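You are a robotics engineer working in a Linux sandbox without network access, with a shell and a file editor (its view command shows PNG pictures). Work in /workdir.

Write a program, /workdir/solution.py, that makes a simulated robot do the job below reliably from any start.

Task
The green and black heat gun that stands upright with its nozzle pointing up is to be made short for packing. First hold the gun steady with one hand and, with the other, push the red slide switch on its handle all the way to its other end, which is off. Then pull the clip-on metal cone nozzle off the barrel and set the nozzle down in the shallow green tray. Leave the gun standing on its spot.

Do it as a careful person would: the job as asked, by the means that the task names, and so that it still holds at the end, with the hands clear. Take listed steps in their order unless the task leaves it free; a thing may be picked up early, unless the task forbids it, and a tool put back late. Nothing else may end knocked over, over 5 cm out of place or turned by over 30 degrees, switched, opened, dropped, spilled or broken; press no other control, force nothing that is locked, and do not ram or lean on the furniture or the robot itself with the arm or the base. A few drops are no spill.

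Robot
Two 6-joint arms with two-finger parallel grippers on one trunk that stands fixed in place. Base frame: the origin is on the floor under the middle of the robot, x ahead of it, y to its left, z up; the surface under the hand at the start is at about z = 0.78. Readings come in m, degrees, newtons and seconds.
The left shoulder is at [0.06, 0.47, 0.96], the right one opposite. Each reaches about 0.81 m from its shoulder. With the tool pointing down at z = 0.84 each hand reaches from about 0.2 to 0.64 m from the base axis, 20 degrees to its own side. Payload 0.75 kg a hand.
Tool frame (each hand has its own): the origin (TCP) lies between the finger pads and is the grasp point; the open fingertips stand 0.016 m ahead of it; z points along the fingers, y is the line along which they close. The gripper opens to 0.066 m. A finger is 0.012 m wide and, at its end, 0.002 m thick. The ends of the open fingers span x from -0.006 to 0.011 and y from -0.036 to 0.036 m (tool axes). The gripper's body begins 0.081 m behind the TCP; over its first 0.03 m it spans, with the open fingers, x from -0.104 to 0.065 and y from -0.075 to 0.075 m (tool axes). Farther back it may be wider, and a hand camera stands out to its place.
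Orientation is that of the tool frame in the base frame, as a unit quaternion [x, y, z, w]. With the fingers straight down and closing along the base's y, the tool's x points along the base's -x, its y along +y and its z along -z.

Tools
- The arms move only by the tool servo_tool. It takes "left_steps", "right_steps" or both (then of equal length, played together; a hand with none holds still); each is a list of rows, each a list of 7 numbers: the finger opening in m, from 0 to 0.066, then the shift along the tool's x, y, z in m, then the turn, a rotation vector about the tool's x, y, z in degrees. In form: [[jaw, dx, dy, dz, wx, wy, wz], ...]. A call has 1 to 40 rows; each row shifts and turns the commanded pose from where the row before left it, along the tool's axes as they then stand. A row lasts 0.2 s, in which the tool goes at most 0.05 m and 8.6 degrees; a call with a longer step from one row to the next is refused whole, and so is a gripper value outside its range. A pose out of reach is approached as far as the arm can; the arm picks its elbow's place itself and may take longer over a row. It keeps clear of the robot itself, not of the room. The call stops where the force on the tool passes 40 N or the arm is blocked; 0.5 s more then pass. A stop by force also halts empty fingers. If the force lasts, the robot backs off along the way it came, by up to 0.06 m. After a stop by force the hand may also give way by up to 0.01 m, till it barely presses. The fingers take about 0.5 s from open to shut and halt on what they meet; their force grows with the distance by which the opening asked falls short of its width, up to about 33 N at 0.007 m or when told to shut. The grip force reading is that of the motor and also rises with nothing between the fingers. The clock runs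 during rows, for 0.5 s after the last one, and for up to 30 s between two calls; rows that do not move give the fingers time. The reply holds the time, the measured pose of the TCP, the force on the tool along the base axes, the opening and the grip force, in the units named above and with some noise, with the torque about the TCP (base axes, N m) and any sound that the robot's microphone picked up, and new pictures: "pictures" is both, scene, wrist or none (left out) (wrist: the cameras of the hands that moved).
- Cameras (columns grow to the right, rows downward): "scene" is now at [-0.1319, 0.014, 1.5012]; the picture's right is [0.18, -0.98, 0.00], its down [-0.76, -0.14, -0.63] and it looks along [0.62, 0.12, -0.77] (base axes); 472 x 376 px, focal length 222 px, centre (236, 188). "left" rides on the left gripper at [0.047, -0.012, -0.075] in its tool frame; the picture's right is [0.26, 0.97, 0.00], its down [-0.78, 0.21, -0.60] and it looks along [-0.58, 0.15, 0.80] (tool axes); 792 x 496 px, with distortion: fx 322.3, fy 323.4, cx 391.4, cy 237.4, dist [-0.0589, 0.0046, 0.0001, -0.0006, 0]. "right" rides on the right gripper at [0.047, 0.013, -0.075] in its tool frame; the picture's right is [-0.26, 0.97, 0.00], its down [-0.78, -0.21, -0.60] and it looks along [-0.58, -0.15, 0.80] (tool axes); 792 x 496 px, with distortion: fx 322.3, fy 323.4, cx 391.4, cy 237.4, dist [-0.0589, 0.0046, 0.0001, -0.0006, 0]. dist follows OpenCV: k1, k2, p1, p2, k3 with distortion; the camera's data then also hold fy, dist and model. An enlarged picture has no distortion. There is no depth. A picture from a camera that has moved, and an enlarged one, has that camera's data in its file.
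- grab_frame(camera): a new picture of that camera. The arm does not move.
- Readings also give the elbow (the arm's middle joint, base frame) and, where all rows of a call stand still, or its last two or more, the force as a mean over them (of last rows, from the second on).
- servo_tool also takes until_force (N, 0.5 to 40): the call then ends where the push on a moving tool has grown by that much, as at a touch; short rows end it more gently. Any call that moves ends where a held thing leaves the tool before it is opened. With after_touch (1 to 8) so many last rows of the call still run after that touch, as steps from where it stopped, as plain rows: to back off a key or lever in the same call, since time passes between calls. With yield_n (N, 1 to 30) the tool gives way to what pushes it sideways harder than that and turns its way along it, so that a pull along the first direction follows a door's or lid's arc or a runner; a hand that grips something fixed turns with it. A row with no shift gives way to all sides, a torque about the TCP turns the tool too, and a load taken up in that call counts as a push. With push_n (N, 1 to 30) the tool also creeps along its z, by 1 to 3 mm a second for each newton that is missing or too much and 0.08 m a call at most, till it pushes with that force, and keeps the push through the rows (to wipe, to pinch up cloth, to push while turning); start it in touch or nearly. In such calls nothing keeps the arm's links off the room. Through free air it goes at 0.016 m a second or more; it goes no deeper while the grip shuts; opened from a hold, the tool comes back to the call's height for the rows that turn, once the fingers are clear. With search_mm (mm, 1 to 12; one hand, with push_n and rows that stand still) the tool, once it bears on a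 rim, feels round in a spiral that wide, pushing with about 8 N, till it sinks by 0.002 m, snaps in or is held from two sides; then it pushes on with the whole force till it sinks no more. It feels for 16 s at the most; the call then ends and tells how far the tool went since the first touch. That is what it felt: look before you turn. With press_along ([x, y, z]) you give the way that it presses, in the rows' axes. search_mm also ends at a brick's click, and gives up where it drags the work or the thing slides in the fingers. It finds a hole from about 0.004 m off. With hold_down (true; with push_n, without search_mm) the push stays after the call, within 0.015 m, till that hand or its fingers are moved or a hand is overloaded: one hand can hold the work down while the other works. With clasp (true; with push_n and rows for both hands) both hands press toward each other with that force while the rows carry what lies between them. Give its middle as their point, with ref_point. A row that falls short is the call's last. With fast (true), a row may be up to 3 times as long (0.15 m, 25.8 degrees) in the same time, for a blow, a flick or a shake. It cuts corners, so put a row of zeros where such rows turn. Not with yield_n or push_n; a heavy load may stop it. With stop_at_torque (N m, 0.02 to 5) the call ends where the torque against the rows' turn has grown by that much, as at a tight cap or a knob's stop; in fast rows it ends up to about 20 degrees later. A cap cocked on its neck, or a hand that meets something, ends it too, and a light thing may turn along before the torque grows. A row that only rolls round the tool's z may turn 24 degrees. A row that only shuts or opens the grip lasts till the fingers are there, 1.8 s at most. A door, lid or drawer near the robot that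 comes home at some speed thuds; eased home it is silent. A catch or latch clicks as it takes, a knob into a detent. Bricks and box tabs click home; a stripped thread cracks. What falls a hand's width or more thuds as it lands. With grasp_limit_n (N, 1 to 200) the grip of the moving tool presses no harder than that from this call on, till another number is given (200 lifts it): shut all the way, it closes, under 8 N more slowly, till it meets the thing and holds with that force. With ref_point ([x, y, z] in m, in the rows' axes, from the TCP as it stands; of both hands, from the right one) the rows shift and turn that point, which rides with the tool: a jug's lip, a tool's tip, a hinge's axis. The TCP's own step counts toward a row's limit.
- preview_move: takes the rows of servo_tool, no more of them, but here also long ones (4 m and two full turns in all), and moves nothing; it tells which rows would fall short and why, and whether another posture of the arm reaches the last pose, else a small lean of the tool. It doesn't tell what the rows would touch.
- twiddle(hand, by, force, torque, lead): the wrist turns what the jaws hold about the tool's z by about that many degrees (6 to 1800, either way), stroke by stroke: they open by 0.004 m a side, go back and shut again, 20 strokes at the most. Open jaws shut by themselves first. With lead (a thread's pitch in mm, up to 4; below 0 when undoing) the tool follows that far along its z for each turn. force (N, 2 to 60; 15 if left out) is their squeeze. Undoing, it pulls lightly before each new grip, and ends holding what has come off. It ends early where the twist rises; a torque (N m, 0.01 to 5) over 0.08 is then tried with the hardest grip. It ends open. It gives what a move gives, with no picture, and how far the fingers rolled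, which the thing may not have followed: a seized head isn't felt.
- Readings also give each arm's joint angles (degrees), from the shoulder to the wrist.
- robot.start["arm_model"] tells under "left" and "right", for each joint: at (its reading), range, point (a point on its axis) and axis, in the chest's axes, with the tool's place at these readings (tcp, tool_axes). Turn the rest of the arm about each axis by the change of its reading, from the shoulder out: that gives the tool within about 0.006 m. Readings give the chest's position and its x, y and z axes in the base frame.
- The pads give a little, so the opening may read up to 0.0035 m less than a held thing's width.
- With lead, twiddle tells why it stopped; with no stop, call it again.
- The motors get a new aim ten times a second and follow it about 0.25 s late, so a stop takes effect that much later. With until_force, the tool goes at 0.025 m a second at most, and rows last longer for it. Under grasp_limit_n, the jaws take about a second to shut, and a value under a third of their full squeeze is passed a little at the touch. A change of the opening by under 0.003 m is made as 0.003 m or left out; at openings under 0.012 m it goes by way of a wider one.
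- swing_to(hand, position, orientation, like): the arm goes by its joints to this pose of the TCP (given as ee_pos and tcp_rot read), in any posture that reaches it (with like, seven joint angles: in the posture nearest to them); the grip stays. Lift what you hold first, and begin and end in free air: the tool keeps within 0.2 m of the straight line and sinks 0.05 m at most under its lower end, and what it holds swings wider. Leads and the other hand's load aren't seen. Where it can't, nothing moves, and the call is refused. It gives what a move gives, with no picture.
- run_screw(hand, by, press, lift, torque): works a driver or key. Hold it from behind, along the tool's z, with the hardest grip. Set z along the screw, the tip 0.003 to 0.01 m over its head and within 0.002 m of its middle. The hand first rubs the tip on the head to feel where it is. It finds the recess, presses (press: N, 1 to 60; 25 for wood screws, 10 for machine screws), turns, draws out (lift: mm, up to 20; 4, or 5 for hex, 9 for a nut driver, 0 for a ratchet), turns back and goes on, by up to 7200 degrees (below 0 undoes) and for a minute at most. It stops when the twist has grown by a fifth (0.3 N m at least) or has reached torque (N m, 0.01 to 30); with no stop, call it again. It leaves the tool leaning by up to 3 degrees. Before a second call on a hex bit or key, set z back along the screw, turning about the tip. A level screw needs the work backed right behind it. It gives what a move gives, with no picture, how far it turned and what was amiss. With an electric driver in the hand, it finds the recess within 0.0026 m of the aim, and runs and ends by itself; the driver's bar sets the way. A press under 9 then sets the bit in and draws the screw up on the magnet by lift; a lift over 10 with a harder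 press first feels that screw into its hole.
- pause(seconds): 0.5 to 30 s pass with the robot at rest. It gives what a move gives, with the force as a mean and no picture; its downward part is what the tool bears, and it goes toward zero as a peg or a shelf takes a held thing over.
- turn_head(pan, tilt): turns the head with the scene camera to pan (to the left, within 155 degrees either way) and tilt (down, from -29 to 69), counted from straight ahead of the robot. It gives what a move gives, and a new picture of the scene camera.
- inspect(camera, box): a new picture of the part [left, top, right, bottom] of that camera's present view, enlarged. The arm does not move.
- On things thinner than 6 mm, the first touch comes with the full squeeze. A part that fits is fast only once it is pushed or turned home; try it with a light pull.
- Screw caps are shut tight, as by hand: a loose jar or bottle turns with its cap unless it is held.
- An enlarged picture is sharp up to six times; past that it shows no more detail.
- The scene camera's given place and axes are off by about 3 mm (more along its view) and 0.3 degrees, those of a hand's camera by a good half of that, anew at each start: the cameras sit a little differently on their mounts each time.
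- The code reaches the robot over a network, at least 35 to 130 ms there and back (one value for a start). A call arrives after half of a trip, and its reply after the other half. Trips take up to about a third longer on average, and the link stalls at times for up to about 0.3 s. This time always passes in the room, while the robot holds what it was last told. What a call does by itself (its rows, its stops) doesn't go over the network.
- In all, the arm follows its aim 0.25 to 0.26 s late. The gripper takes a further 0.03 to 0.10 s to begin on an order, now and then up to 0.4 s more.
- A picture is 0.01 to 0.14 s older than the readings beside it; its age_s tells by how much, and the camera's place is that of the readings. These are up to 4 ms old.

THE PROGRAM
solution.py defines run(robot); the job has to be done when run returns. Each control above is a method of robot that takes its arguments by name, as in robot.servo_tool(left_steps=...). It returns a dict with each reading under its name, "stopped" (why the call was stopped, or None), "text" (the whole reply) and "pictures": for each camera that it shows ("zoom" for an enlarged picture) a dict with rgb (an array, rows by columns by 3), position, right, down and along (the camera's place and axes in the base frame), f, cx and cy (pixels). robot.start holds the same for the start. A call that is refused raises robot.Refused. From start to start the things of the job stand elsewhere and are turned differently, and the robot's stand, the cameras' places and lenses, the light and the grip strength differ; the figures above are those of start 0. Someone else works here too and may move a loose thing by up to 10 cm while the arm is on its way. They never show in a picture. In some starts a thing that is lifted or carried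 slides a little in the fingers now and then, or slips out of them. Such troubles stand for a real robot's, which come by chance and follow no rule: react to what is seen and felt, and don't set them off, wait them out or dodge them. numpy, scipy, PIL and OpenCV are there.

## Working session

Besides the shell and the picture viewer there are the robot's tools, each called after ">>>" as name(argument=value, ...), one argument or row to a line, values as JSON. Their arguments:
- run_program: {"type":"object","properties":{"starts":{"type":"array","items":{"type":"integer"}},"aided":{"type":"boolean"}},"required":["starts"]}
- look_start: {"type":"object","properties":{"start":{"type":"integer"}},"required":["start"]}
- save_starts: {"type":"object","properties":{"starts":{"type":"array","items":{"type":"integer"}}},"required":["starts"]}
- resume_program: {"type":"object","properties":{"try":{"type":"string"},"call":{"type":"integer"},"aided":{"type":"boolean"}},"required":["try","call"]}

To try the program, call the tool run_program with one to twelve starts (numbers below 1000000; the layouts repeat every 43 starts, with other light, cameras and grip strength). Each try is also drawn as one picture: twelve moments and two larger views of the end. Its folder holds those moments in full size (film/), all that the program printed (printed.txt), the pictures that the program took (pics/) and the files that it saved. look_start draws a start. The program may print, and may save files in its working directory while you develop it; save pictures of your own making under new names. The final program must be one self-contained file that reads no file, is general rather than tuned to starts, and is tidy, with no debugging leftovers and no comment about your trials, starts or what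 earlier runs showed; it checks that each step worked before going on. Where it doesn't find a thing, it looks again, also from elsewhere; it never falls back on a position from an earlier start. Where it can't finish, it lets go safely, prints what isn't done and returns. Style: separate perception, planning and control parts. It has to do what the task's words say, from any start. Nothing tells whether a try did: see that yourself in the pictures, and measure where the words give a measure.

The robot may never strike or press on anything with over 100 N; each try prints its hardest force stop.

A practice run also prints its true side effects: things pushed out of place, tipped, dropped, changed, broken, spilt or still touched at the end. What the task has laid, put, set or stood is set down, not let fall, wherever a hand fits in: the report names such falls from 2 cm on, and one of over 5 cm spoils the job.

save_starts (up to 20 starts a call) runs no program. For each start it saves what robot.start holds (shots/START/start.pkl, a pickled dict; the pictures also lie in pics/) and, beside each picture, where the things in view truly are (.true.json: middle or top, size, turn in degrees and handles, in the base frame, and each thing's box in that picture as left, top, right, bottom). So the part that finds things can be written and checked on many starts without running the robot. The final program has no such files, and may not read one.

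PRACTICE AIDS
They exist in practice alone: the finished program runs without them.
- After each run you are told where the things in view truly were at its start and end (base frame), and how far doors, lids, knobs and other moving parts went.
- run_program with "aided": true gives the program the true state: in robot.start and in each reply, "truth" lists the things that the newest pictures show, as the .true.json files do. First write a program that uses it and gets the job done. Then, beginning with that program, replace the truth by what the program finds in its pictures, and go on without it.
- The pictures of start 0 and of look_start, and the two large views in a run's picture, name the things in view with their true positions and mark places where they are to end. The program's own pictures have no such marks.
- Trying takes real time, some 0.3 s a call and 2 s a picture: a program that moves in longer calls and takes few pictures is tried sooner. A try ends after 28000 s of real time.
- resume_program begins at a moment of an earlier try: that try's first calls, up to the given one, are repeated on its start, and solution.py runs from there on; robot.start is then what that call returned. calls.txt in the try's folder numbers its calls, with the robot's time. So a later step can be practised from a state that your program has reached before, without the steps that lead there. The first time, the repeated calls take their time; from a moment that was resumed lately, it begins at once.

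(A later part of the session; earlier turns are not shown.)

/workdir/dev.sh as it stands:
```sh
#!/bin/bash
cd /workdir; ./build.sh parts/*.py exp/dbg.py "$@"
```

View /workdir/m1.png

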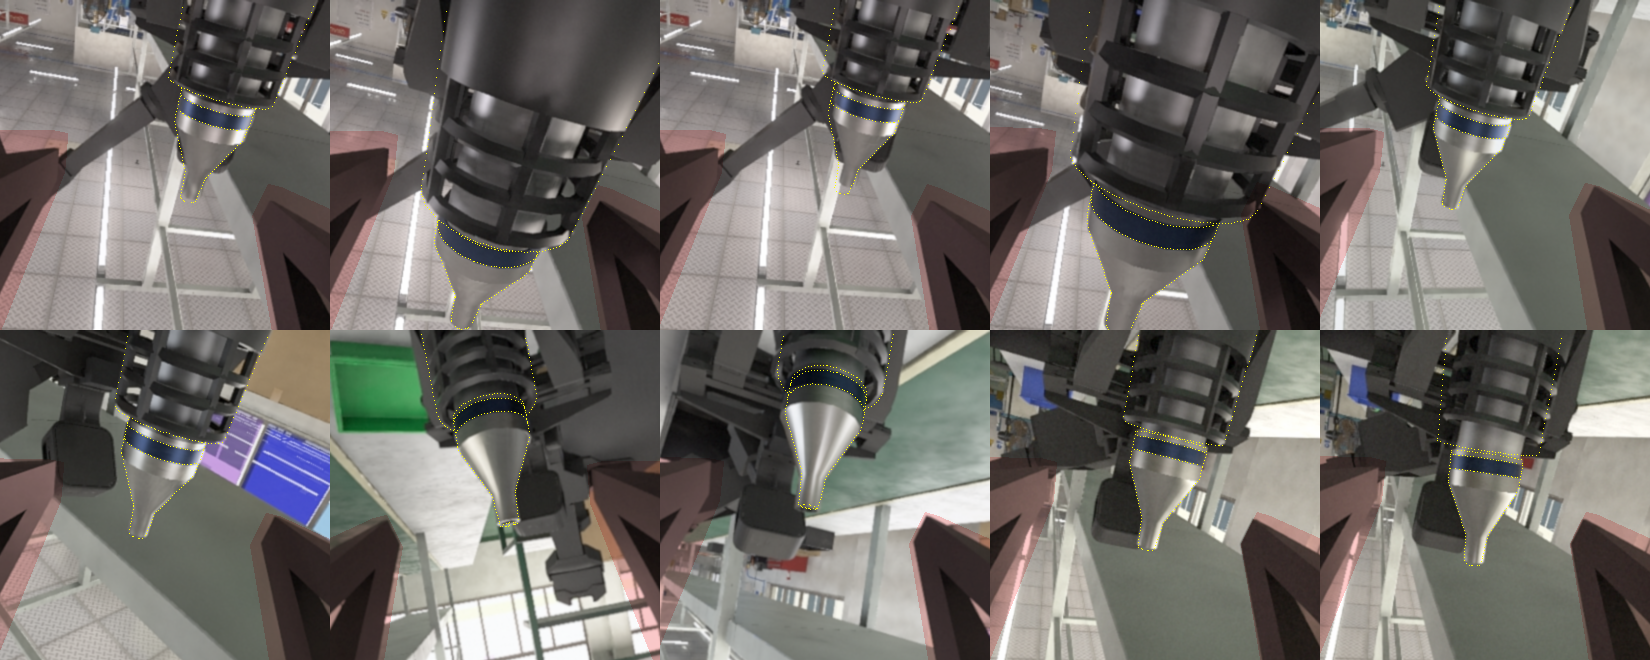

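```bash
cd /workdir && ./dev.sh && wc -l parts/*.py solution.py && cat parts/00_head.py parts/10_kin.py parts/20_shapes.py
```

```text
    91 parts/00_head.py
    70 parts/10_kin.py
   234 parts/20_shapes.py
   210 parts/30_vision.py
   166 parts/35_scene.py
   357 parts/40_plan.py
   151 parts/50_arm.py
   467 parts/60_job.py
  1857 solution.py
  3603 total
import functools
import itertools

import cv2
import numpy as np
from scipy import ndimage
from scipy.sparse.csgraph import dijkstra
from scipy.spatial.distance import cdist
from scipy.spatial.transform import Rotation

UP = np.array([0.0, 0.0, 1.0])
BENCH = 0.78


def unit(v):
    v = np.asarray(v, float)
    return v / np.linalg.norm(v, axis=-1, keepdims=True)


def rot(vec):
    """Rotation matrix of a rotation vector in radians."""
    return Rotation.from_rotvec(vec).as_matrix()


def rotvec(matrix):
    return Rotation.from_matrix(matrix).as_rotvec()


def pose(position, matrix=None):
    T = np.eye(4)
    T[:3, 3] = position
    if matrix is not None:
        T[:3, :3] = matrix
    return T


def inv(T):
    return pose(-T[:3, :3].T @ T[:3, 3], T[:3, :3].T)


def apply(T, points):
    return np.asarray(points, float) @ T[:3, :3].T + T[:3, 3]


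def shifted(T, shift):
    """The pose T moved by a shift in base axes."""
    return pose(T[:3, 3] + shift, T[:3, :3])


def backed(T, distance):
    """The tool pose T drawn back along its fingers."""
    return shifted(T, -distance * T[:3, 2])


def standing(x, y, yaw):
    """The pose of something that stands on the bench."""
    return pose([x, y, BENCH], rot([0, 0, yaw]))


def heading(vector):
    return np.arctan2(vector[1], vector[0])


def tilt_of(T):
    """By how many degrees a pose's z leans from the vertical."""
    return np.degrees(np.arccos(np.clip(T[2, 2], -1, 1)))


def distance_between(one, other):
    """How far two poses of the gun differ, at its barrel or half way along its handle."""
    return np.linalg.norm((one - other) @ [[0, 0.08], [0, 0], [0, 0], [1, 1]], axis=0).max()


def tool_axes(azimuth, pitch, roll):
    """Fingers toward azimuth, pitched down; at roll 0 they close level with the camera below (radians)."""
    z = np.array([np.cos(pitch) * np.cos(azimuth), np.cos(pitch) * np.sin(azimuth), -np.sin(pitch)])
    y = np.array([-np.sin(azimuth), np.cos(azimuth), 0.0])
    x = np.cross(y, z)
    c, s = np.cos(roll), np.sin(roll)
    return np.column_stack([c * x + s * y, c * y - s * x, z])


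def line(start, end, step, degrees):
    """Poses from just after start up to end, at most step metres and so many degrees apart."""
    shift, turn = end[:3, 3] - start[:3, 3], rotvec(start[:3, :3].T @ end[:3, :3])
    count = int(max(1, np.ceil(np.linalg.norm(shift) / step), np.ceil(np.degrees(np.linalg.norm(turn)) / degrees)))
    return [pose(start[:3, 3] + shift * t, start[:3, :3] @ rot(turn * t)) for t in np.arange(1, count + 1) / count]


class Trouble(Exception):
    """A step could not be done."""


class Kinematics:
    """One arm: waist, shoulder, elbow and a spherical wrist. Angles are in radians."""
    UPPER, FORE, HAND = np.array([0.0596, 0.3]), 0.3, 0.1997

    def __init__(self, model, chest):
        used = [j for j, (lo, hi) in enumerate(model['range']) if hi > lo]
        self.used = used
        self.limits = np.radians(np.array(model['range'])[used])
        self.shoulder = np.array(model['point'][1]) + chest
        self.sign = float(np.sign(model['axis'][0][2]))

    def from_reading(self, degrees):
        return np.radians(np.array(degrees)[self.used])

    def to_reading(self, q):
        out = np.zeros(7)
        out[self.used] = np.degrees(q)
        return out.tolist()

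    @staticmethod
    def _rz(a):
        c, s = np.cos(a), np.sin(a)
        return np.array([[c, -s, 0], [s, c, 0], [0, 0, 1.0]])

    @staticmethod
    def _ry(a):
        c, s = np.cos(a), np.sin(a)
        return np.array([[c, 0, s], [0, 1.0, 0], [-s, 0, c]])

    def forward(self, q):
        """Tool pose, elbow and wrist."""
        upper = self._rz(self.sign * q[0]) @ self._ry(q[1])
        elbow = self.shoulder + upper @ [self.UPPER[0], 0, self.UPPER[1]]
        fore = upper @ self._ry(q[2])
        wrist = elbow + self.FORE * fore[:, 2]
        R = fore @ self._rz(self.sign * q[3]) @ self._ry(q[4]) @ self._rz(self.sign * q[5])
        return pose(wrist + self.HAND * R[:, 2], R), elbow, wrist

    def solutions(self, T, margin=0.0):
        """Elbow-up postures that reach the tool pose T with this margin to the joints' ends."""
        d = T[:3, 3] - self.HAND * T[:3, 2] - self.shoulder
        upper, lean = np.hypot(*self.UPPER), np.arctan2(*self.UPPER)
        span = np.linalg.norm(d)
        cos_bend = (span ** 2 - upper ** 2 - self.FORE ** 2) / (2 * upper * self.FORE)
        if abs(cos_bend) > 1:
            return []
        bend, waist = np.arccos(cos_bend), np.arctan2(d[1], d[0])
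        lift = np.arctan2(np.hypot(d[0], d[1]), d[2]) - lean - np.arctan2(
            self.FORE * np.sin(bend), upper + self.FORE * cos_bend)
        W = (self._rz(waist) @ self._ry(lift + bend + lean)).T @ T[:3, :3]
        found = []
        for s in (1, -1):
            q = np.array([self.sign * waist, lift, bend + lean,
                          self.sign * np.arctan2(s * W[1, 2], s * W[0, 2]),
                          s * np.arccos(np.clip(W[2, 2], -1, 1)),
                          self.sign * np.arctan2(s * W[2, 1], -s * W[2, 0])])
            if np.all(q > self.limits[:, 0] + margin) and np.all(q < self.limits[:, 1] - margin):
                found.append(q)
        return found

    def nearest(self, T, like, margin=0.0):
        found = self.solutions(T, margin)
        return min(found, key=lambda q: np.abs(q - like).sum()) if found else None

    def jacobian(self, q):
        """Shift of the TCP for each joint's turn."""
        here = self.forward(q)[0][:3, 3]
        return np.column_stack([(self.forward(q + 1e-6 * step)[0][:3, 3] - here) / 1e-6 for step in np.eye(6)])


# ----------------------------------------------------------------------------------------------
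# Shapes. The gun's frame stands on the bench under the barrel, with x along the handle.
# ----------------------------------------------------------------------------------------------

BACKGROUND, BLACK, GREEN, RED, BLUE, METAL, CAGE, DARK_BLUE, HOLE = range(9)

SLOPE = 0.411
SLIDE = np.array([-np.cos(SLOPE), 0.0, np.sin(SLOPE)])
SLIDE_NORMAL = np.array([np.sin(SLOPE), 0.0, np.cos(SLOPE)])
SWITCH_ON = np.array([0.0761, 0.0, 0.0886])
SWITCH_HALF = np.array([0.006, 0.0081, 0.0072])
SWITCH_TRAVEL = 0.016
HANDLE = pose([0, 0, 0.0883], rot([0, np.pi / 2 + 0.397, 0]))
GRIP_BORDER = 0.0545 + 0.005 * np.minimum(np.cos(np.arange(24) * np.pi / 12), 0) ** 2
BARREL_WIDTH = 0.056
COLLAR_WIDTH = 0.039
COLLAR = np.array([0.0, 0.0, 0.0095])
CAGE_TOP, NOZZLE_FOOT = 0.232, 0.236
NOZZLE_LYING = np.radians(108.5)
NOZZLE_PROFILE = [(0.0, 0.0194), (0.0023, 0.0194), (0.009, 0.0194), (0.0158, 0.0194),
                  (0.0432, 0.0063), (0.06, 0.0048), (0.06, 0.0039), (0.06, 0.001)]
TRAY_HALF = np.array([0.12, 0.085])
TRAY_HEIGHT, TRAY_FLOOR = 0.03, 0.004


def oval(a, b=None, power=2.0):
    t = np.arange(24) * np.pi / 12
    c, s = np.cos(t), np.sin(t)
    r = (np.abs(c) ** power + np.abs(s) ** power) ** (-1 / power)
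    return np.column_stack([a * r * c, (b or a) * r * s])


def octagon(a, b, cut):
    half = np.array([[a, b - cut], [a - cut, b], [cut - a, b], [-a, b - cut]])
    return np.vstack([half, -half])


def loft(sections, colours, place=np.eye(4)):
    """Closed mesh through (height, outline) sections: corners, triangles and their colours."""
    k, n = len(sections[0][1]), len(sections)
    corners = np.vstack([np.c_[xy, np.full(k, z)] for z, xy in sections]
                        + [[0, 0, sections[0][0]], [0, 0, sections[-1][0]]])
    faces, paint = [], []
    for j in range(k):
        after = (j + 1) % k
        for i in range(n - 1):
            a, b = i * k + j, i * k + after
            faces += [(a, b, b + k), (a, b + k, a + k)]
            paint += [colours[i]] * 2
        faces += [(n * k, after, j), (n * k + 1, (n - 1) * k + j, (n - 1) * k + after)]
        paint += [colours[0], colours[-1]]
    return apply(place, corners), np.array(faces), np.array(paint)


def block(half, cut, colour, place):
    a, b, h = half
    end, side = octagon(a - cut, b - cut, 1e-5), octagon(a, b, cut)
    return loft([(-h, end), (cut - h, side), (h - cut, side), (h, end)], [colour] * 3, place)


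def nozzle_part(place=np.eye(4), band=BLUE):
    return loft([(z, oval(r)) for z, r in NOZZLE_PROFILE], [METAL, band] + [METAL] * 4 + [HOLE], place)


def switch_part(slid):
    return block(SWITCH_HALF, 0.0022, RED, pose(SWITCH_ON + slid * SLIDE, rot([0, SLOPE, 0])))


@functools.lru_cache(maxsize=8)
def gun_shape(slid=0.0, nozzle=True):
    """The gun with its switch slid so far toward off (None leaves the switch out)."""
    parts = [
        loft([(0, oval(0.0305, 0.0315, 3.2)), (0.0146, oval(0.0362, power=3.2)), (0.0939, oval(0.036, power=3.2)),
              (0.123, oval(0.0364, 0.039, 2.3)), (0.1547, oval(0.0291)), (0.195, oval(0.0279)),
              (CAGE_TOP, oval(0.027))], [BLACK, GREEN, BLACK, BLACK, BLACK, CAGE]),
        loft([(0.02, oval(0.0238, 0.0197, 2.6)), (GRIP_BORDER, oval(0.0238, 0.0197, 2.6)),
              (0.11, oval(0.0243, 0.0207, 2.6)), (0.1513, oval(0.0225, 0.0194, 2.6))], [GREEN, BLACK, BLACK], HANDLE),
        block([0.0109, 0.0355, 0.025], 0.0065, BLACK, pose([0.1548, 0, 0.025])),
        loft([(CAGE_TOP, oval(0.017)), (NOZZLE_FOOT if nozzle else 0.252, oval(0.017))], [METAL])]
    if slid is not None:
        parts.append(switch_part(slid))
    if nozzle:
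        parts.append(nozzle_part(NOZZLE_SEAT))
    return Shape(parts)


class Shape:
    """A coloured triangle mesh that tells which of its edges a camera sees."""

    def __init__(self, parts):
        first = np.cumsum([0] + [len(corners) for corners, _, _ in parts])
        self.corners = np.vstack([p[0] for p in parts])
        self.faces = np.vstack([p[1] + n for p, n in zip(parts, first)])
        self.paint = np.concatenate([p[2] for p in parts])
        sides = np.sort(self.faces[:, [0, 1, 1, 2, 2, 0]].reshape(-1, 2), axis=1)
        order = np.lexsort(sides.T)
        self.edges, self.edge_faces = sides[order[::2]], (order // 3).reshape(-1, 2)

    def outline(self, view, place, spacing=5):
        """Points on the visible silhouette and colour borders, their outward directions in the
        picture, and the colours inside and outside of them."""
        Q = apply(inv(view.T) @ place, self.corners)
        a, b, c = (Q[self.faces[:, i]] for i in range(3))
        normal = np.cross(b - a, c - a)
        offset = np.sum(normal * a, axis=1)
        front = offset < 0
        one, two = self.edge_faces.T
        border = front[one] & front[two] & (self.paint[one] != self.paint[two])
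        drawn = np.flatnonzero(((front[one] != front[two]) | border) & (Q[self.edges, 2].min(axis=1) > 0.02))
        uv = view.project(Q)
        run = uv[self.edges[:, 1]] - uv[self.edges[:, 0]]
        length = np.minimum(np.linalg.norm(run[drawn], axis=1), 40 * spacing)
        ends = np.cumsum(length)
        marks = np.arange(spacing / 2, length.sum(), spacing)
        index = np.searchsorted(ends, marks)
        edge, t = drawn[index], ((ends[index] - marks) / length[index])[:, None]
        start, end = self.edges[edge].T
        X = Q[start] * (1 - t) + Q[end] * t
        a, b, c = a[front], b[front], c[front]
        through = (X @ np.cross(a, b).T <= 0) & (X @ np.cross(b, c).T <= 0) & (X @ np.cross(c, a).T <= 0)
        depth = offset[front] / (X @ normal[front].T - 1e-18)
        covered = (through & (depth > 0) & (depth < 1 - 0.002 / np.linalg.norm(X, axis=1)[:, None])).any(axis=1)
        keep = ~covered & view.contains(view.project(X), 4)
        edge, t, start, end = edge[keep], t[keep], start[keep], end[keep]
        inner = np.where(front[one[edge]], one[edge], two[edge])
        outer = one[edge] + two[edge] - inner
        outward = unit(run[edge][:, ::-1] * [1, -1] + 1e-9)
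        outward *= -np.sign(np.sum(outward * (uv[self.faces[inner]].mean(axis=1) - uv[start]), axis=1))[:, None]
        points = self.corners[start] * (1 - t) + self.corners[end] * t
        return points, outward, self.paint[inner], np.where(front[outer], self.paint[outer], BACKGROUND)


NOZZLE_SEAT = pose([0, 0, NOZZLE_FOOT])
NOZZLE_BALLS = np.array([(0, 0, 0.01, 0.021), (0, 0, 0.05, 0.012)])
NOZZLE = Shape([nozzle_part(band=DARK_BLUE)])
SEATED_NOZZLE = Shape([nozzle_part(NOZZLE_SEAT), loft([(0.14, oval(0.029)), (CAGE_TOP, oval(0.027))], [CAGE])])


class Solid:
    """A union of boxes with rounded edges, each given as (pose of its middle, half sizes, radius)."""

    def __init__(self, boxes):
        self.boxes = list(boxes)
        self.frames = np.array([inv(T) for T, _, _ in self.boxes])
        self.radius = np.array([[radius] for _, _, radius in self.boxes])
        self.core = np.array([[half] for _, half, _ in self.boxes]) - self.radius[..., None]

    def gap(self, balls):
        """The least distance from these balls (x, y, z, radius)."""
        local = balls[:, :3] @ self.frames[:, :3, :3].transpose(0, 2, 1) + self.frames[:, None, :3, 3]
        over = np.abs(local) - self.core
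        distance = np.linalg.norm(np.maximum(over, 0), axis=2) + np.minimum(over.max(axis=2), 0)
        return np.min(distance - self.radius - balls[:, 3])

    def corners(self, pad=0.0):
        signs = np.array(list(itertools.product((-1, 1), repeat=3)))
        return [apply(T, signs * (np.array(half) + pad)) for T, half, _ in self.boxes]


def upright_box(low, high, radius=0.0):
    return pose(np.add(low, high) / 2), np.subtract(high, low) / 2, radius


def gun_solid(place):
    boxes = [upright_box([-0.037, -0.038, 0], [0.037, 0.038, 0.145], 0.02),
             upright_box([-0.028, -0.028, 0.1], [0.028, 0.028, 0.24], 0.028),
             upright_box([-0.019, -0.019, 0.2], [0.019, 0.019, 0.276], 0.019),
             upright_box([-0.007, -0.007, 0.25], [0.007, 0.007, 0.298], 0.007),
             (HANDLE @ pose([0, 0, 0.08]), [0.024, 0.021, 0.08], 0.014),
             upright_box([0.143, -0.036, 0], [0.166, 0.036, 0.051], 0.004),
             (pose(SWITCH_ON, rot([0, SLOPE, 0])), SWITCH_HALF, 0.002)]
    return Solid((place @ T, half, radius) for T, half, radius in boxes)


def tray_walls(place):
    (a, b), h, wall = TRAY_HALF, TRAY_HEIGHT, 0.008
    boxes = [upright_box([-a, -b, 0], [wall - a, b, h]), upright_box([a - wall, -b, 0], [a, b, h]),
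             upright_box([-a, -b, 0], [a, wall - b, h]), upright_box([-a, b - wall, 0], [a, b, h])]
    return [(place @ T, half, radius) for T, half, radius in boxes]


# The robot is modelled as balls (x, y, z, radius). A finger's cross-sections in the tool
# frame are z, lowest x, highest x and thickness.
FINGER = np.array([(0.016, -0.002, 0.0085, 0.0025), (-0.04, -0.015, 0.024, 0.02),
                   (-0.05, -0.018, 0.033, 0.023), (-0.07, -0.02, 0.033, 0.023)])
FINGER_TIP = np.array([0.0032, 0.0, 0.016])
HAND_BALLS = np.array([(x, y, -0.088, 0.017) for x in (-0.02, 0, 0.02) for y in np.linspace(-0.062, 0.062, 7)]
                      + [(0.054, y, -0.083, 0.014) for y in (-0.012, 0.012)]
                      + [(-0.085, y, -0.103, 0.024) for y in (-0.01, 0.01)] + [(-0.05, 0, -0.117, 0.022)]
                      + [(0, 0, z, 0.036) for z in (-0.125, -0.15, -0.175, -0.2)])


@functools.lru_cache(maxsize=64)
def finger_balls(opening):
    balls = []
    for z in (0.0145, 0.01, 0.004, -0.004, -0.014, -0.026, -0.04, -0.055):
        low, high, thick = (np.interp(-z, -FINGER[:, 0], FINGER[:, k]) for k in (1, 2, 3))
        balls += [(x, side * (opening + thick) / 2, z, thick / 2)
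                  for side in (1, -1) for x in np.linspace(low + thick / 2, high - thick / 2, 3)]
    return np.array(balls)


def finger_pieces(opening, pad=0.0):
    """Convex pieces of both fingers, as corner points in the tool frame."""
    return [np.array([[x, side * (opening / 2 + y), z + pad]
                      for z, low, high, thick in pair
                      for x in np.linspace(low - pad, high + pad, 3) for y in (-pad, thick + pad)])
            for side in (1, -1) for pair in zip(FINGER, FINGER[1:])]


def fingertip_shape(opening):
    """The front part of both fingers as a hand's camera sees it."""
    sections = [(z, np.array([[low, -0.001], [high, -0.001], [high, thick - 0.001], [low, thick - 0.001]]) - [FINGER_TIP[0], 0])
                for z, low, high, thick in ((-0.015, -0.009, 0.0156, 0.0114), (0.016, -0.002, 0.0081, 0.002))]
    return Shape([loft([(z, (xy * [1, side])[::side]) for z, xy in sections], [BLACK],
                       pose([FINGER_TIP[0], side * (opening / 2 + 0.0014), 0])) for side in (1, -1)])


def placed(T, balls):
    return np.column_stack([apply(T, balls[:, :3]), balls[:, 3]])


def arm_balls(kin, q, opening):
    """The balls of an arm's fingers and those of the rest of it, in the base frame."""
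    T, elbow, wrist = kin.forward(q)
    links = np.vstack([np.linspace([*wrist, 0.04], [*elbow, 0.045], 8)[1:],
                       np.linspace([*elbow, 0.05], [*kin.shoulder, 0.05], 5)[1:]])
    return placed(T, finger_balls(round(opening, 3))), np.vstack([placed(T, HAND_BALLS), links])


def ball_gap(one, other):
    return np.min(cdist(one[:, :3], other[:, :3]) - one[:, 3:] - other[:, 3])
```

```bash
cd /workdir && cat parts/30_vision.py parts/35_scene.py
```

```text
# ----------------------------------------------------------------------------------------------
# Perception
# ----------------------------------------------------------------------------------------------

class View:
    """A picture with its camera's data. Its cover holds for each pixel the distance of anything known to be in the way."""

    def __init__(self, picture):
        self.rgb = cv2.GaussianBlur(np.float32(picture['rgb']), (0, 0), 0.7)
        self.size = np.array(self.rgb.shape[1::-1])
        self.focal = np.array([picture['f'], picture.get('fy', picture['f'])])
        self.centre = np.array([picture['cx'], picture['cy']]) - 0.5
        self.dist = np.array(picture.get('dist', np.zeros(5)), float)
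        axes = np.column_stack([picture['right'], picture['down'], picture['along']])
        self.T = pose(picture['position'], Rotation.from_matrix(axes).as_matrix())
        self.cover = np.full(self.rgb.shape[:2], np.inf, np.float32)

    def project(self, points):
        """Pixels of points in the camera's frame."""
        xy = points[..., :2] / np.maximum(points[..., 2:], 1e-3)
        r2 = np.minimum(np.sum(xy * xy, axis=-1, keepdims=True), 4.0)
        return self.focal * xy * (1 + r2 * (self.dist[0] + r2 * self.dist[1])) + self.centre

    def pixels(self, points):
        """Pixels of points in the base frame."""
        return self.project(apply(inv(self.T), points))

    def rays(self, pixels):
        """Directions in the base frame that these pixels look along."""
        seen = xy = (np.asarray(pixels, float) - self.centre) / self.focal
        for _ in range(6):
            r2 = np.sum(xy * xy, axis=-1, keepdims=True)
            xy = seen / (1 + r2 * (self.dist[0] + r2 * self.dist[1]))
        return unit(np.concatenate([xy, np.ones_like(xy[..., :1])], axis=-1)) @ self.T[:3, :3].T

    def point_at(self, pixel, height):
        """The point at this height that a pixel shows."""
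        ray = self.rays(pixel)
        return self.T[:3, 3] + ray * (height - self.T[2, 3]) / ray[2]

    def contains(self, pixels, margin=0):
        return np.all((pixels >= margin) & (pixels <= self.size - 1 - margin), axis=-1)

    def sample(self, image, pixels):
        """Values of an image of this view's size at the nearest pixels."""
        at = np.clip(np.round(pixels).astype(int), 0, self.size - 1)
        return image[at[..., 1], at[..., 0]]

    def hide(self, pieces, place=np.eye(4)):
        """Blanks out what these convex pieces cover."""
        for piece in pieces:
            points = apply(inv(self.T) @ place, piece)
            points = points[points[:, 2] > 0.005]
            if len(points) > 2:
                hull = cv2.convexHull(np.clip(self.project(points), -4000, 4000).astype(np.int32))
                cv2.fillConvexPoly(self.cover, hull, 0)

    def add_cover(self, balls):
        rays = self.rays(np.stack(np.meshgrid(*[np.arange(1.5, n, 4) for n in self.size]), -1))
        sight = balls[:, :3] - self.T[:3, 3]
        tangent = np.sqrt(np.maximum(np.sum(sight ** 2, axis=1) - balls[:, 3] ** 2, 0))
        depth = np.where((rays @ sight.T > tangent) & (tangent > 0), tangent, np.inf).min(axis=2)
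        self.cover = np.minimum(self.cover, cv2.resize(np.float32(depth), self.size.tolist(), interpolation=cv2.INTER_NEAREST))

    def green(self):
        """How surely each pixel has the bright green of the gun and the tray, from 0 to 1."""
        r, g, b = np.moveaxis(self.rgb, 2, 0)
        return np.clip(((g - np.maximum(r, b)) / (g + 8) - 0.28) / 0.12, 0, 1)

    def free(self, pixels, distance=np.inf):
        """Whether nothing is in the way at these pixels, up to a distance."""
        return self.contains(pixels) & (self.sample(self.cover, pixels) >= distance)


DARKNESS = np.array([-1, -1, -1]) / 3
TINTS = {GREEN: np.array([-0.5, 1, -0.5]), RED: np.array([1, -0.5, -0.5]), BLUE: np.array([-1.5, 0, 1.5]),
         DARK_BLUE: np.array([-1.2, 0, 1.2]) + 0.7 * DARKNESS, HOLE: DARKNESS}
VIVID = (RED, BLUE, DARK_BLUE)


def edge_signals(inner, outer):
    """For each outline point, the mix of colour channels that should fall on the way outward."""
    mix = np.outer(outer == BACKGROUND, DARKNESS)
    for colour, tint in TINTS.items():
        mix[inner == colour] = tint
        mix[outer == colour] = -tint
    return mix


def depth_needed(view, points, inner, outer):
    """How far the sight must be free at outline points. A black edge does not show before the black robot."""
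    black = np.isin(inner, (BLACK, CAGE)) & (outer == BACKGROUND)
    return np.where(black, np.inf, np.linalg.norm(points - view.T[:3, 3], axis=1))


def find_edges(view, shape, place, reach):
    """Looks across the predicted outline, reach pixels either way, for the edges of the picture.
    Returns the outline's points, their directions, the pixels found and each one's weight."""
    points, outward, inner, outer = shape.outline(view, place)
    mix, pixels = edge_signals(inner, outer), view.pixels(apply(place, points))
    depth = depth_needed(view, apply(place, points), inner, outer)
    use = mix.any(axis=1) & view.free(pixels, depth)
    points, outward, inner, outer, mix, pixels, depth = (
        v[use] for v in (points, outward, inner, outer, mix, pixels, depth))
    if not use.any():
        return points, outward, pixels, np.zeros(0)
    steps = np.arange(-reach - 1.5, reach + 1.6, 0.5)
    across = pixels[:, None] + steps[:, None] * outward[:, None]
    along = (outward[:, ::-1] * [1, -1])[:, None]
    profile = sum(cv2.remap(view.rgb, np.float32(across + k * along), None, cv2.INTER_LINEAR,
                            borderMode=cv2.BORDER_REPLICATE) for k in (-1.5, 0, 1.5)) / 3
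    signal = np.einsum('nsk,nk->ns', profile, mix)
    fall = (signal[:, :-4] - signal[:, 4:]) / (profile.mean(axis=(1, 2))[:, None] + 20)
    fall = np.where(((inner == METAL) & (outer == BACKGROUND))[:, None], np.abs(fall), fall)
    steps = steps[2:-2]
    row = np.arange(len(fall))
    best = np.argmax((fall * np.exp(-0.5 * (steps / reach) ** 2))[:, 1:-1], axis=1) + 1
    before, peak, after = fall[row, best - 1], fall[row, best], fall[row, best + 1]
    offset = steps[best] + 0.5 * np.clip(0.5 * (before - after) / (before - 2 * peak + after - 1e-9), -1, 1)
    found = pixels + offset[:, None] * outward
    clear = (peak > 0.06) & (peak >= before) & (peak >= after) & view.free(found, depth)
    trust = np.select([inner == CAGE, np.isin(inner, VIVID) | np.isin(outer, VIVID)], [0.5, 1.5], 1.0)
    return points, outward, found, clear * np.minimum(peak / 0.2, 1) * trust


def best_shifts(view, shape, place, reach, count):
    """The shifts in the picture, up to reach pixels, at which the outline matches best, with their scores."""
    points, outward, inner, outer = shape.outline(view, place, 8)
    pixels, mix = view.pixels(apply(place, points)), edge_signals(inner, outer)
    pad = int(reach) + 12
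    soft = np.pad(cv2.GaussianBlur(view.rgb, (0, 0), 3), ((pad, pad), (pad, pad), (0, 0)), 'edge')
    level = soft.mean(axis=2) + 20
    tinted, dark, cover = soft / level[..., None], -0.5 * np.log(level), np.pad(view.cover, pad)
    depths = depth_needed(view, apply(place, points), inner, outer)
    shifts = np.arange(-(int(reach) // 3), int(reach) // 3 + 1) * 3
    score = np.zeros((len(shifts), len(shifts)))
    for pixel, way, channels, colour, depth in zip(pixels, outward, mix, inner, depths):
        if channels.any():
            inside, outside = (np.ix_(v + pad + shifts, u + pad + shifts)
                               for u, v in np.round([pixel - 5 * way, pixel + 5 * way]).astype(int))
            fall = dark[inside] - dark[outside] if channels.sum() else (tinted[inside] - tinted[outside]) @ channels
            fall = np.abs(fall) if colour == METAL and channels.sum() else fall
            free = np.minimum(cover[inside], cover[outside]) >= depth
            score += np.clip(fall / 0.25, -0.3, 1) * free * (3 if colour == RED else 1)
    rows, columns = np.nonzero(score == ndimage.maximum_filter(score, 5))
    order = np.argsort(-score[rows, columns])[:count]
    return [(np.array([shifts[columns[i]], shifts[rows[i]]]), score[rows[i], columns[i]]) for i in order]


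class Fit:
    """A shape's pose as found in a picture, the share of its outline that matched, and how many points did."""

    def __init__(self, place, share, support):
        self.place, self.share, self.support = place, share, support

    def good(self, share=0.3):
        return self.share > share and self.support >= 25

    def merit(self):
        return self.share * np.sqrt(self.support)


def refine_pose(view, shape, prior, pivot, spread, start=None, reaches=(12, 8, 5, 3, 3)):
    """Fits the outline to the picture. The pose may leave the prior by a turn about the pivot and a
    shift; spread holds the six standard deviations of these, in base axes."""
    def moved(x):
        turn = rot(x[:3])
        return pose(pivot + x[3:] - turn @ pivot, turn) @ prior

    spread, x = np.asarray(spread, float), np.zeros(6)
    if start is not None:
        change = start @ inv(prior)
        x = np.r_[rotvec(change[:3, :3]), apply(change, pivot) - pivot]
    share = support = 0
    for reach in reaches:
        points, outward, found, weight = find_edges(view, shape, moved(x), reach)
        if np.count_nonzero(weight) < 12:
            return Fit(prior, 0, 0)

        def misses(x):
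            return np.sum((view.pixels(apply(moved(x), points)) - found) * outward, axis=1)

        miss, scale = misses(x), reach / 4
        slopes = np.column_stack([(misses(x + 1e-6 * e) - miss) / 1e-6 for e in np.eye(6)])
        step = np.zeros(6)
        for i in range(10):
            soft = scale * (3 if i < 2 else 1)
            w = 0.3 * weight ** 2 / (soft ** 2 + (miss + slopes @ step) ** 2)
            step = np.linalg.solve(slopes.T @ (slopes * w[:, None]) + np.diag(spread ** -2),
                                   -slopes.T @ (w * miss) - x / spread ** 2)
        x = x + step
        distance = np.linalg.norm(apply(moved(x), points) - view.T[:3, 3], axis=1)
        matched = (np.abs(misses(x)) < np.maximum(1.5, 0.001 * view.focal[0] / distance)) & (weight > 0)
        share, support = matched.mean(), int(matched.sum())
    return Fit(moved(x), share, support)


def search_pose(view, shape, prior, pivot, spread, reach):
    """Like refine_pose, for a prior that may be reach pixels off."""
    points = shape.outline(view, prior, 8)[0]
    if len(points) < 10:
        return Fit(prior, 0, 0)
    eye, middle = view.T[:3, 3], apply(prior, points.mean(axis=0))
    pixel, distance = view.pixels(middle), np.linalg.norm(middle - eye)
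    fits = [refine_pose(view, shape, prior, pivot, spread,
                        shifted(prior, eye + distance * view.rays(pixel + shift) - middle), (16, 12, 8, 5, 3, 3))
            for shift, _ in best_shifts(view, shape, prior, reach, 3)]
    return max(fits, key=lambda fit: fit.support * fit.share)


CELL = 0.005
GRID = np.stack(np.meshgrid(np.arange(0.15, 0.85, CELL), np.arange(-1.0, 0.9, CELL), [BENCH], indexing='ij'), -1)[:, :, 0]


def from_above(view, image, shift=(0, 0, 0)):
    """An image of the view laid out over the bench's grid, and which cells the view shows."""
    points = apply(inv(view.T), GRID + shift)
    pixels = view.project(points)
    return (cv2.remap(np.float32(image), np.float32(pixels), None, cv2.INTER_LINEAR),
            view.free(pixels) & (points[..., 2] > 0.3 * np.linalg.norm(points, axis=-1)))


class Bench:
    """The light strip of the work top: its near and far edge and its brightness."""
    WIDTH = 0.365

    def __init__(self, view):
        rgb, seen = from_above(view, view.rgb)
        seen &= np.abs(GRID[..., 1]) < 0.6
        light = rgb.min(axis=2)
        self.level = np.percentile(light[seen], 85)
        self.colour = np.median(rgb[seen & (light >= self.level)], axis=0)
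        bare = seen & (light > 0.65 * self.level) & (np.ptp(rgb / self.colour, axis=2) < 0.1)
        share = np.minimum(bare.sum(axis=1) / np.maximum(seen.sum(axis=1), 20), 0.4)
        strips = np.convolve(share, np.ones(round(self.WIDTH / CELL)) * CELL / self.WIDTH, 'valid')
        self.found = strips.max() > 0.25
        self.near = GRID[np.argmax(strips), 0, 0]
        self.far = self.near + self.WIDTH
        self.cells = (GRID[..., 0] > self.near + 0.01) & (GRID[..., 0] < self.far - 0.01)

    def dark(self, view):
        """How surely each pixel is black, from 0 to 1."""
        return np.clip((0.6 - view.rgb.max(axis=2) / self.level) / 0.2, 0, 1)


def gun_candidates(view, bench):
    """Places where a narrow green body seems to stand under a black barrel, the likeliest first."""
    green, dark = view.green(), bench.dark(view)
    sight = GRID - view.T[:3, 3]
    toward = unit(sight * [1, 1, 0])
    side = np.cross(UP, toward)

    def mean(image, heights, offsets, depth):
        return np.mean([np.multiply(*from_above(view, image, z * UP + y * side - depth * toward))
                        for z in heights for y in offsets], axis=0)

    body = mean(green, (0.025, 0.05, 0.075), (-0.03, -0.015, 0, 0.015, 0.03), 0.025)
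    barrel = mean(dark, (0.12, 0.15, 0.18), (-0.015, 0, 0.015), 0.025)
    under = mean(green, (-0.02,), (-0.02, 0, 0.02), 0.04)
    beside = np.minimum(*(mean(np.maximum(green, dark), (0.03, 0.06), (y,), 0) for y in (-0.055, 0.055)))
    score = ndimage.gaussian_filter(np.sqrt(body) * barrel * (1 - under) * (1 - beside), 1) * bench.cells
    peaks = (score == ndimage.maximum_filter(score, 15)) & (score > 0.15)
    return GRID[peaks][np.argsort(-score[peaks])][:3]


def fit_standing(view, shape, places, reach):
    """The best fit of a thing on the bench, begun from the best matching of these places."""
    starts = []
    for place in places:
        points = shape.outline(view, place, 8)[0]
        for shift, score in best_shifts(view, shape, place, reach, 1) if len(points) > 10 else []:
            middle = apply(place, points.mean(axis=0))
            moved = view.point_at(view.pixels(middle) + shift, middle[2])
            starts.append((score - 0.3 * len(points), shifted(place, moved - middle)))
    starts.sort(key=lambda start: -start[0])
    fits = [refine_pose(view, shape, place, place[:3, 3], [0.005, 0.005, 0.3, 0.02, 0.02, 0.001])
            for _, place in starts[:5]]
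    return max(fits, key=Fit.merit, default=Fit(places[0], 0, 0))


def fit_gun(view, shape, place, widest):
    """The gun near a place, turned from it by up to so many degrees."""
    for turns, reach in ((np.arange(-widest, widest + 1, 15), 36), (np.arange(-12, 13, 3), 3)):
        fit = fit_standing(view, shape, [place @ pose([0, 0, 0], rot(turn * UP)) for turn in np.radians(turns)], reach)
        place = fit.place = standing(*apply(fit.place, 0.12 * UP)[:2], heading(fit.place[:, 0]))
    return fit


def green_evidence(view):
    """For each cell of the grid: 1 where the tray's green is seen, -1 where not, 0 where hidden."""
    green, seen = from_above(view, view.green(), 0.6 * TRAY_HEIGHT * UP)
    return np.float32((2 * green - 1) * seen)


def tray_has_moved(view, tray):
    evidence = green_evidence(view)
    outside = (np.abs(apply(inv(tray), GRID)[..., :2]) - TRAY_HALF).max(axis=2)
    wrong = ((outside < -0.02) & (evidence < -0.5)) | ((outside > 0.02) & (outside < 0.12) & (evidence > 0.5))
    return ndimage.binary_opening(wrong, np.ones((2, 2))).sum() * CELL ** 2 > 0.0015


def find_tray(view):
    """The tray's pose, or None."""
    evidence = green_evidence(view)
    offsets = np.stack(np.meshgrid(*[np.arange(-36, 37) * CELL] * 2, indexing='ij'), -1)
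    best = (0.4 * 4 * TRAY_HALF.prod() / CELL ** 2, None)
    for yaw in np.radians(np.arange(0, 180, 4)):
        outside = (np.abs(offsets @ rot([0, 0, yaw])[:2, :2]) - TRAY_HALF).max(axis=2)
        inside, ring = np.float32(outside < 0.003), np.float32((outside >= 0.003) & (outside < 0.025))
        score = (cv2.filter2D(evidence, -1, inside, borderType=cv2.BORDER_CONSTANT)
                 - cv2.filter2D(np.maximum(evidence, 0), -1, ring, borderType=cv2.BORDER_CONSTANT))
        if score.max() > best[0]:
            best = score.max(), standing(*GRID[score == score.max()][0, :2], yaw)
    return best[1]


def find_clutter(view, bench):
    """Boxes round the large dark things on the bench that the view does not hide."""
    dark, seen = from_above(view, bench.dark(view) - view.green())
    patches, _ = ndimage.label(ndimage.binary_opening((dark > 0.5) & seen & bench.cells, np.ones((7, 7))))
    return [upright_box(GRID[rows.start, columns.start] - [CELL, CELL, 0],
                        GRID[rows.stop - 1, columns.stop - 1] + [CELL, CELL, 0.125])
            for rows, columns in ndimage.find_objects(patches)]


def nozzle_candidates(view, bench):
    """Points where something small and dark stands out from the bench or the tray's floor, the likeliest first."""
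    light = np.log(view.rgb.max(axis=2) + 15)
    dip = cv2.morphologyEx(light, cv2.MORPH_BLACKHAT, cv2.getStructuringElement(cv2.MORPH_ELLIPSE, (41, 41)))
    dip, seen = from_above(view, cv2.blur(np.clip(dip - 0.25, 0, 1), (5, 5)), 0.012 * UP)
    score = ndimage.gaussian_filter(dip * (seen & bench.cells), 2)
    peaks = (score == ndimage.maximum_filter(score, 11)) & (score > 0.004)
    return GRID[peaks][np.argsort(-score[peaks])][:3] + 0.012 * UP


def fit_loose_nozzle(view, point, floor):
    """The nozzle near a point, standing or fallen onto its side."""
    fits = []
    for tilt, turns in ((0, [0]), (NOZZLE_LYING, np.radians(np.arange(0, 360, 15)))):
        axes = [rot(turn * UP) @ rot([0, tilt, 0]) for turn in turns]
        height = floor - nozzle_part(pose([0, 0, 0], axes[0]))[0][:, 2].min()
        fits.append(fit_standing(view, NOZZLE, [pose([*(point - 0.01 * R[:, 2])[:2], height], R) for R in axes], 48))
    return max(fits, key=Fit.merit)


def fit_held_nozzle(view, tool, held):
    """The nozzle in the fingers, between which it may have swivelled from the way it was held."""
    pivot = apply(held, COLLAR)
    turns = [pose(pivot - R @ pivot, R) for R in (rot([0, angle, 0]) for angle in np.radians(np.arange(-48, 49, 12)))]
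    return max((refine_pose(view, NOZZLE, tool @ turn @ held, apply(tool, pivot), [0.1] * 3 + [0.003] * 3, None, (20, 14, 8, 5, 3, 3))
                for turn in turns), key=Fit.merit)


def fit_fingers(picture, tool, opening):
    """How far the open fingers seem shifted in the tool's frame, because the camera is not quite
    where it is said to be, and the weight of this finding."""
    view = View(picture)
    view.T = inv(tool) @ view.T
    fit = refine_pose(view, fingertip_shape(opening), np.eye(4), FINGER_TIP, [0.002] * 3 + [0.0025] * 3, None, (16, 12, 8, 5, 3))
    return apply(fit.place, FINGER_TIP) - FINGER_TIP, fit.support ** 4


def switch_position(view, gun):
    """How far the switch has slid toward off, or None if too little of it is seen."""
    r, g, b = np.moveaxis(view.rgb, 2, 0)
    red = np.clip(((r - np.maximum(g, b)) / (r + 8) - 0.3) / 0.15, 0, 1)
    evidence, best = (2 * red - 1) * (view.cover > 0), (0.45, None)
    for slid in np.arange(-0.003, SWITCH_TRAVEL + 0.0031, 0.0005):
        mask = np.zeros(red.shape, np.uint8)
        corners = view.pixels(apply(gun, switch_part(slid)[0]))
        cv2.fillConvexPoly(mask, cv2.convexHull(np.round(16 * corners).astype(np.int32)), 1, shift=4)
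        if mask.any() and evidence[mask > 0].mean() > best[0]:
            best = evidence[mask > 0].mean(), slid
    return best[1]
```

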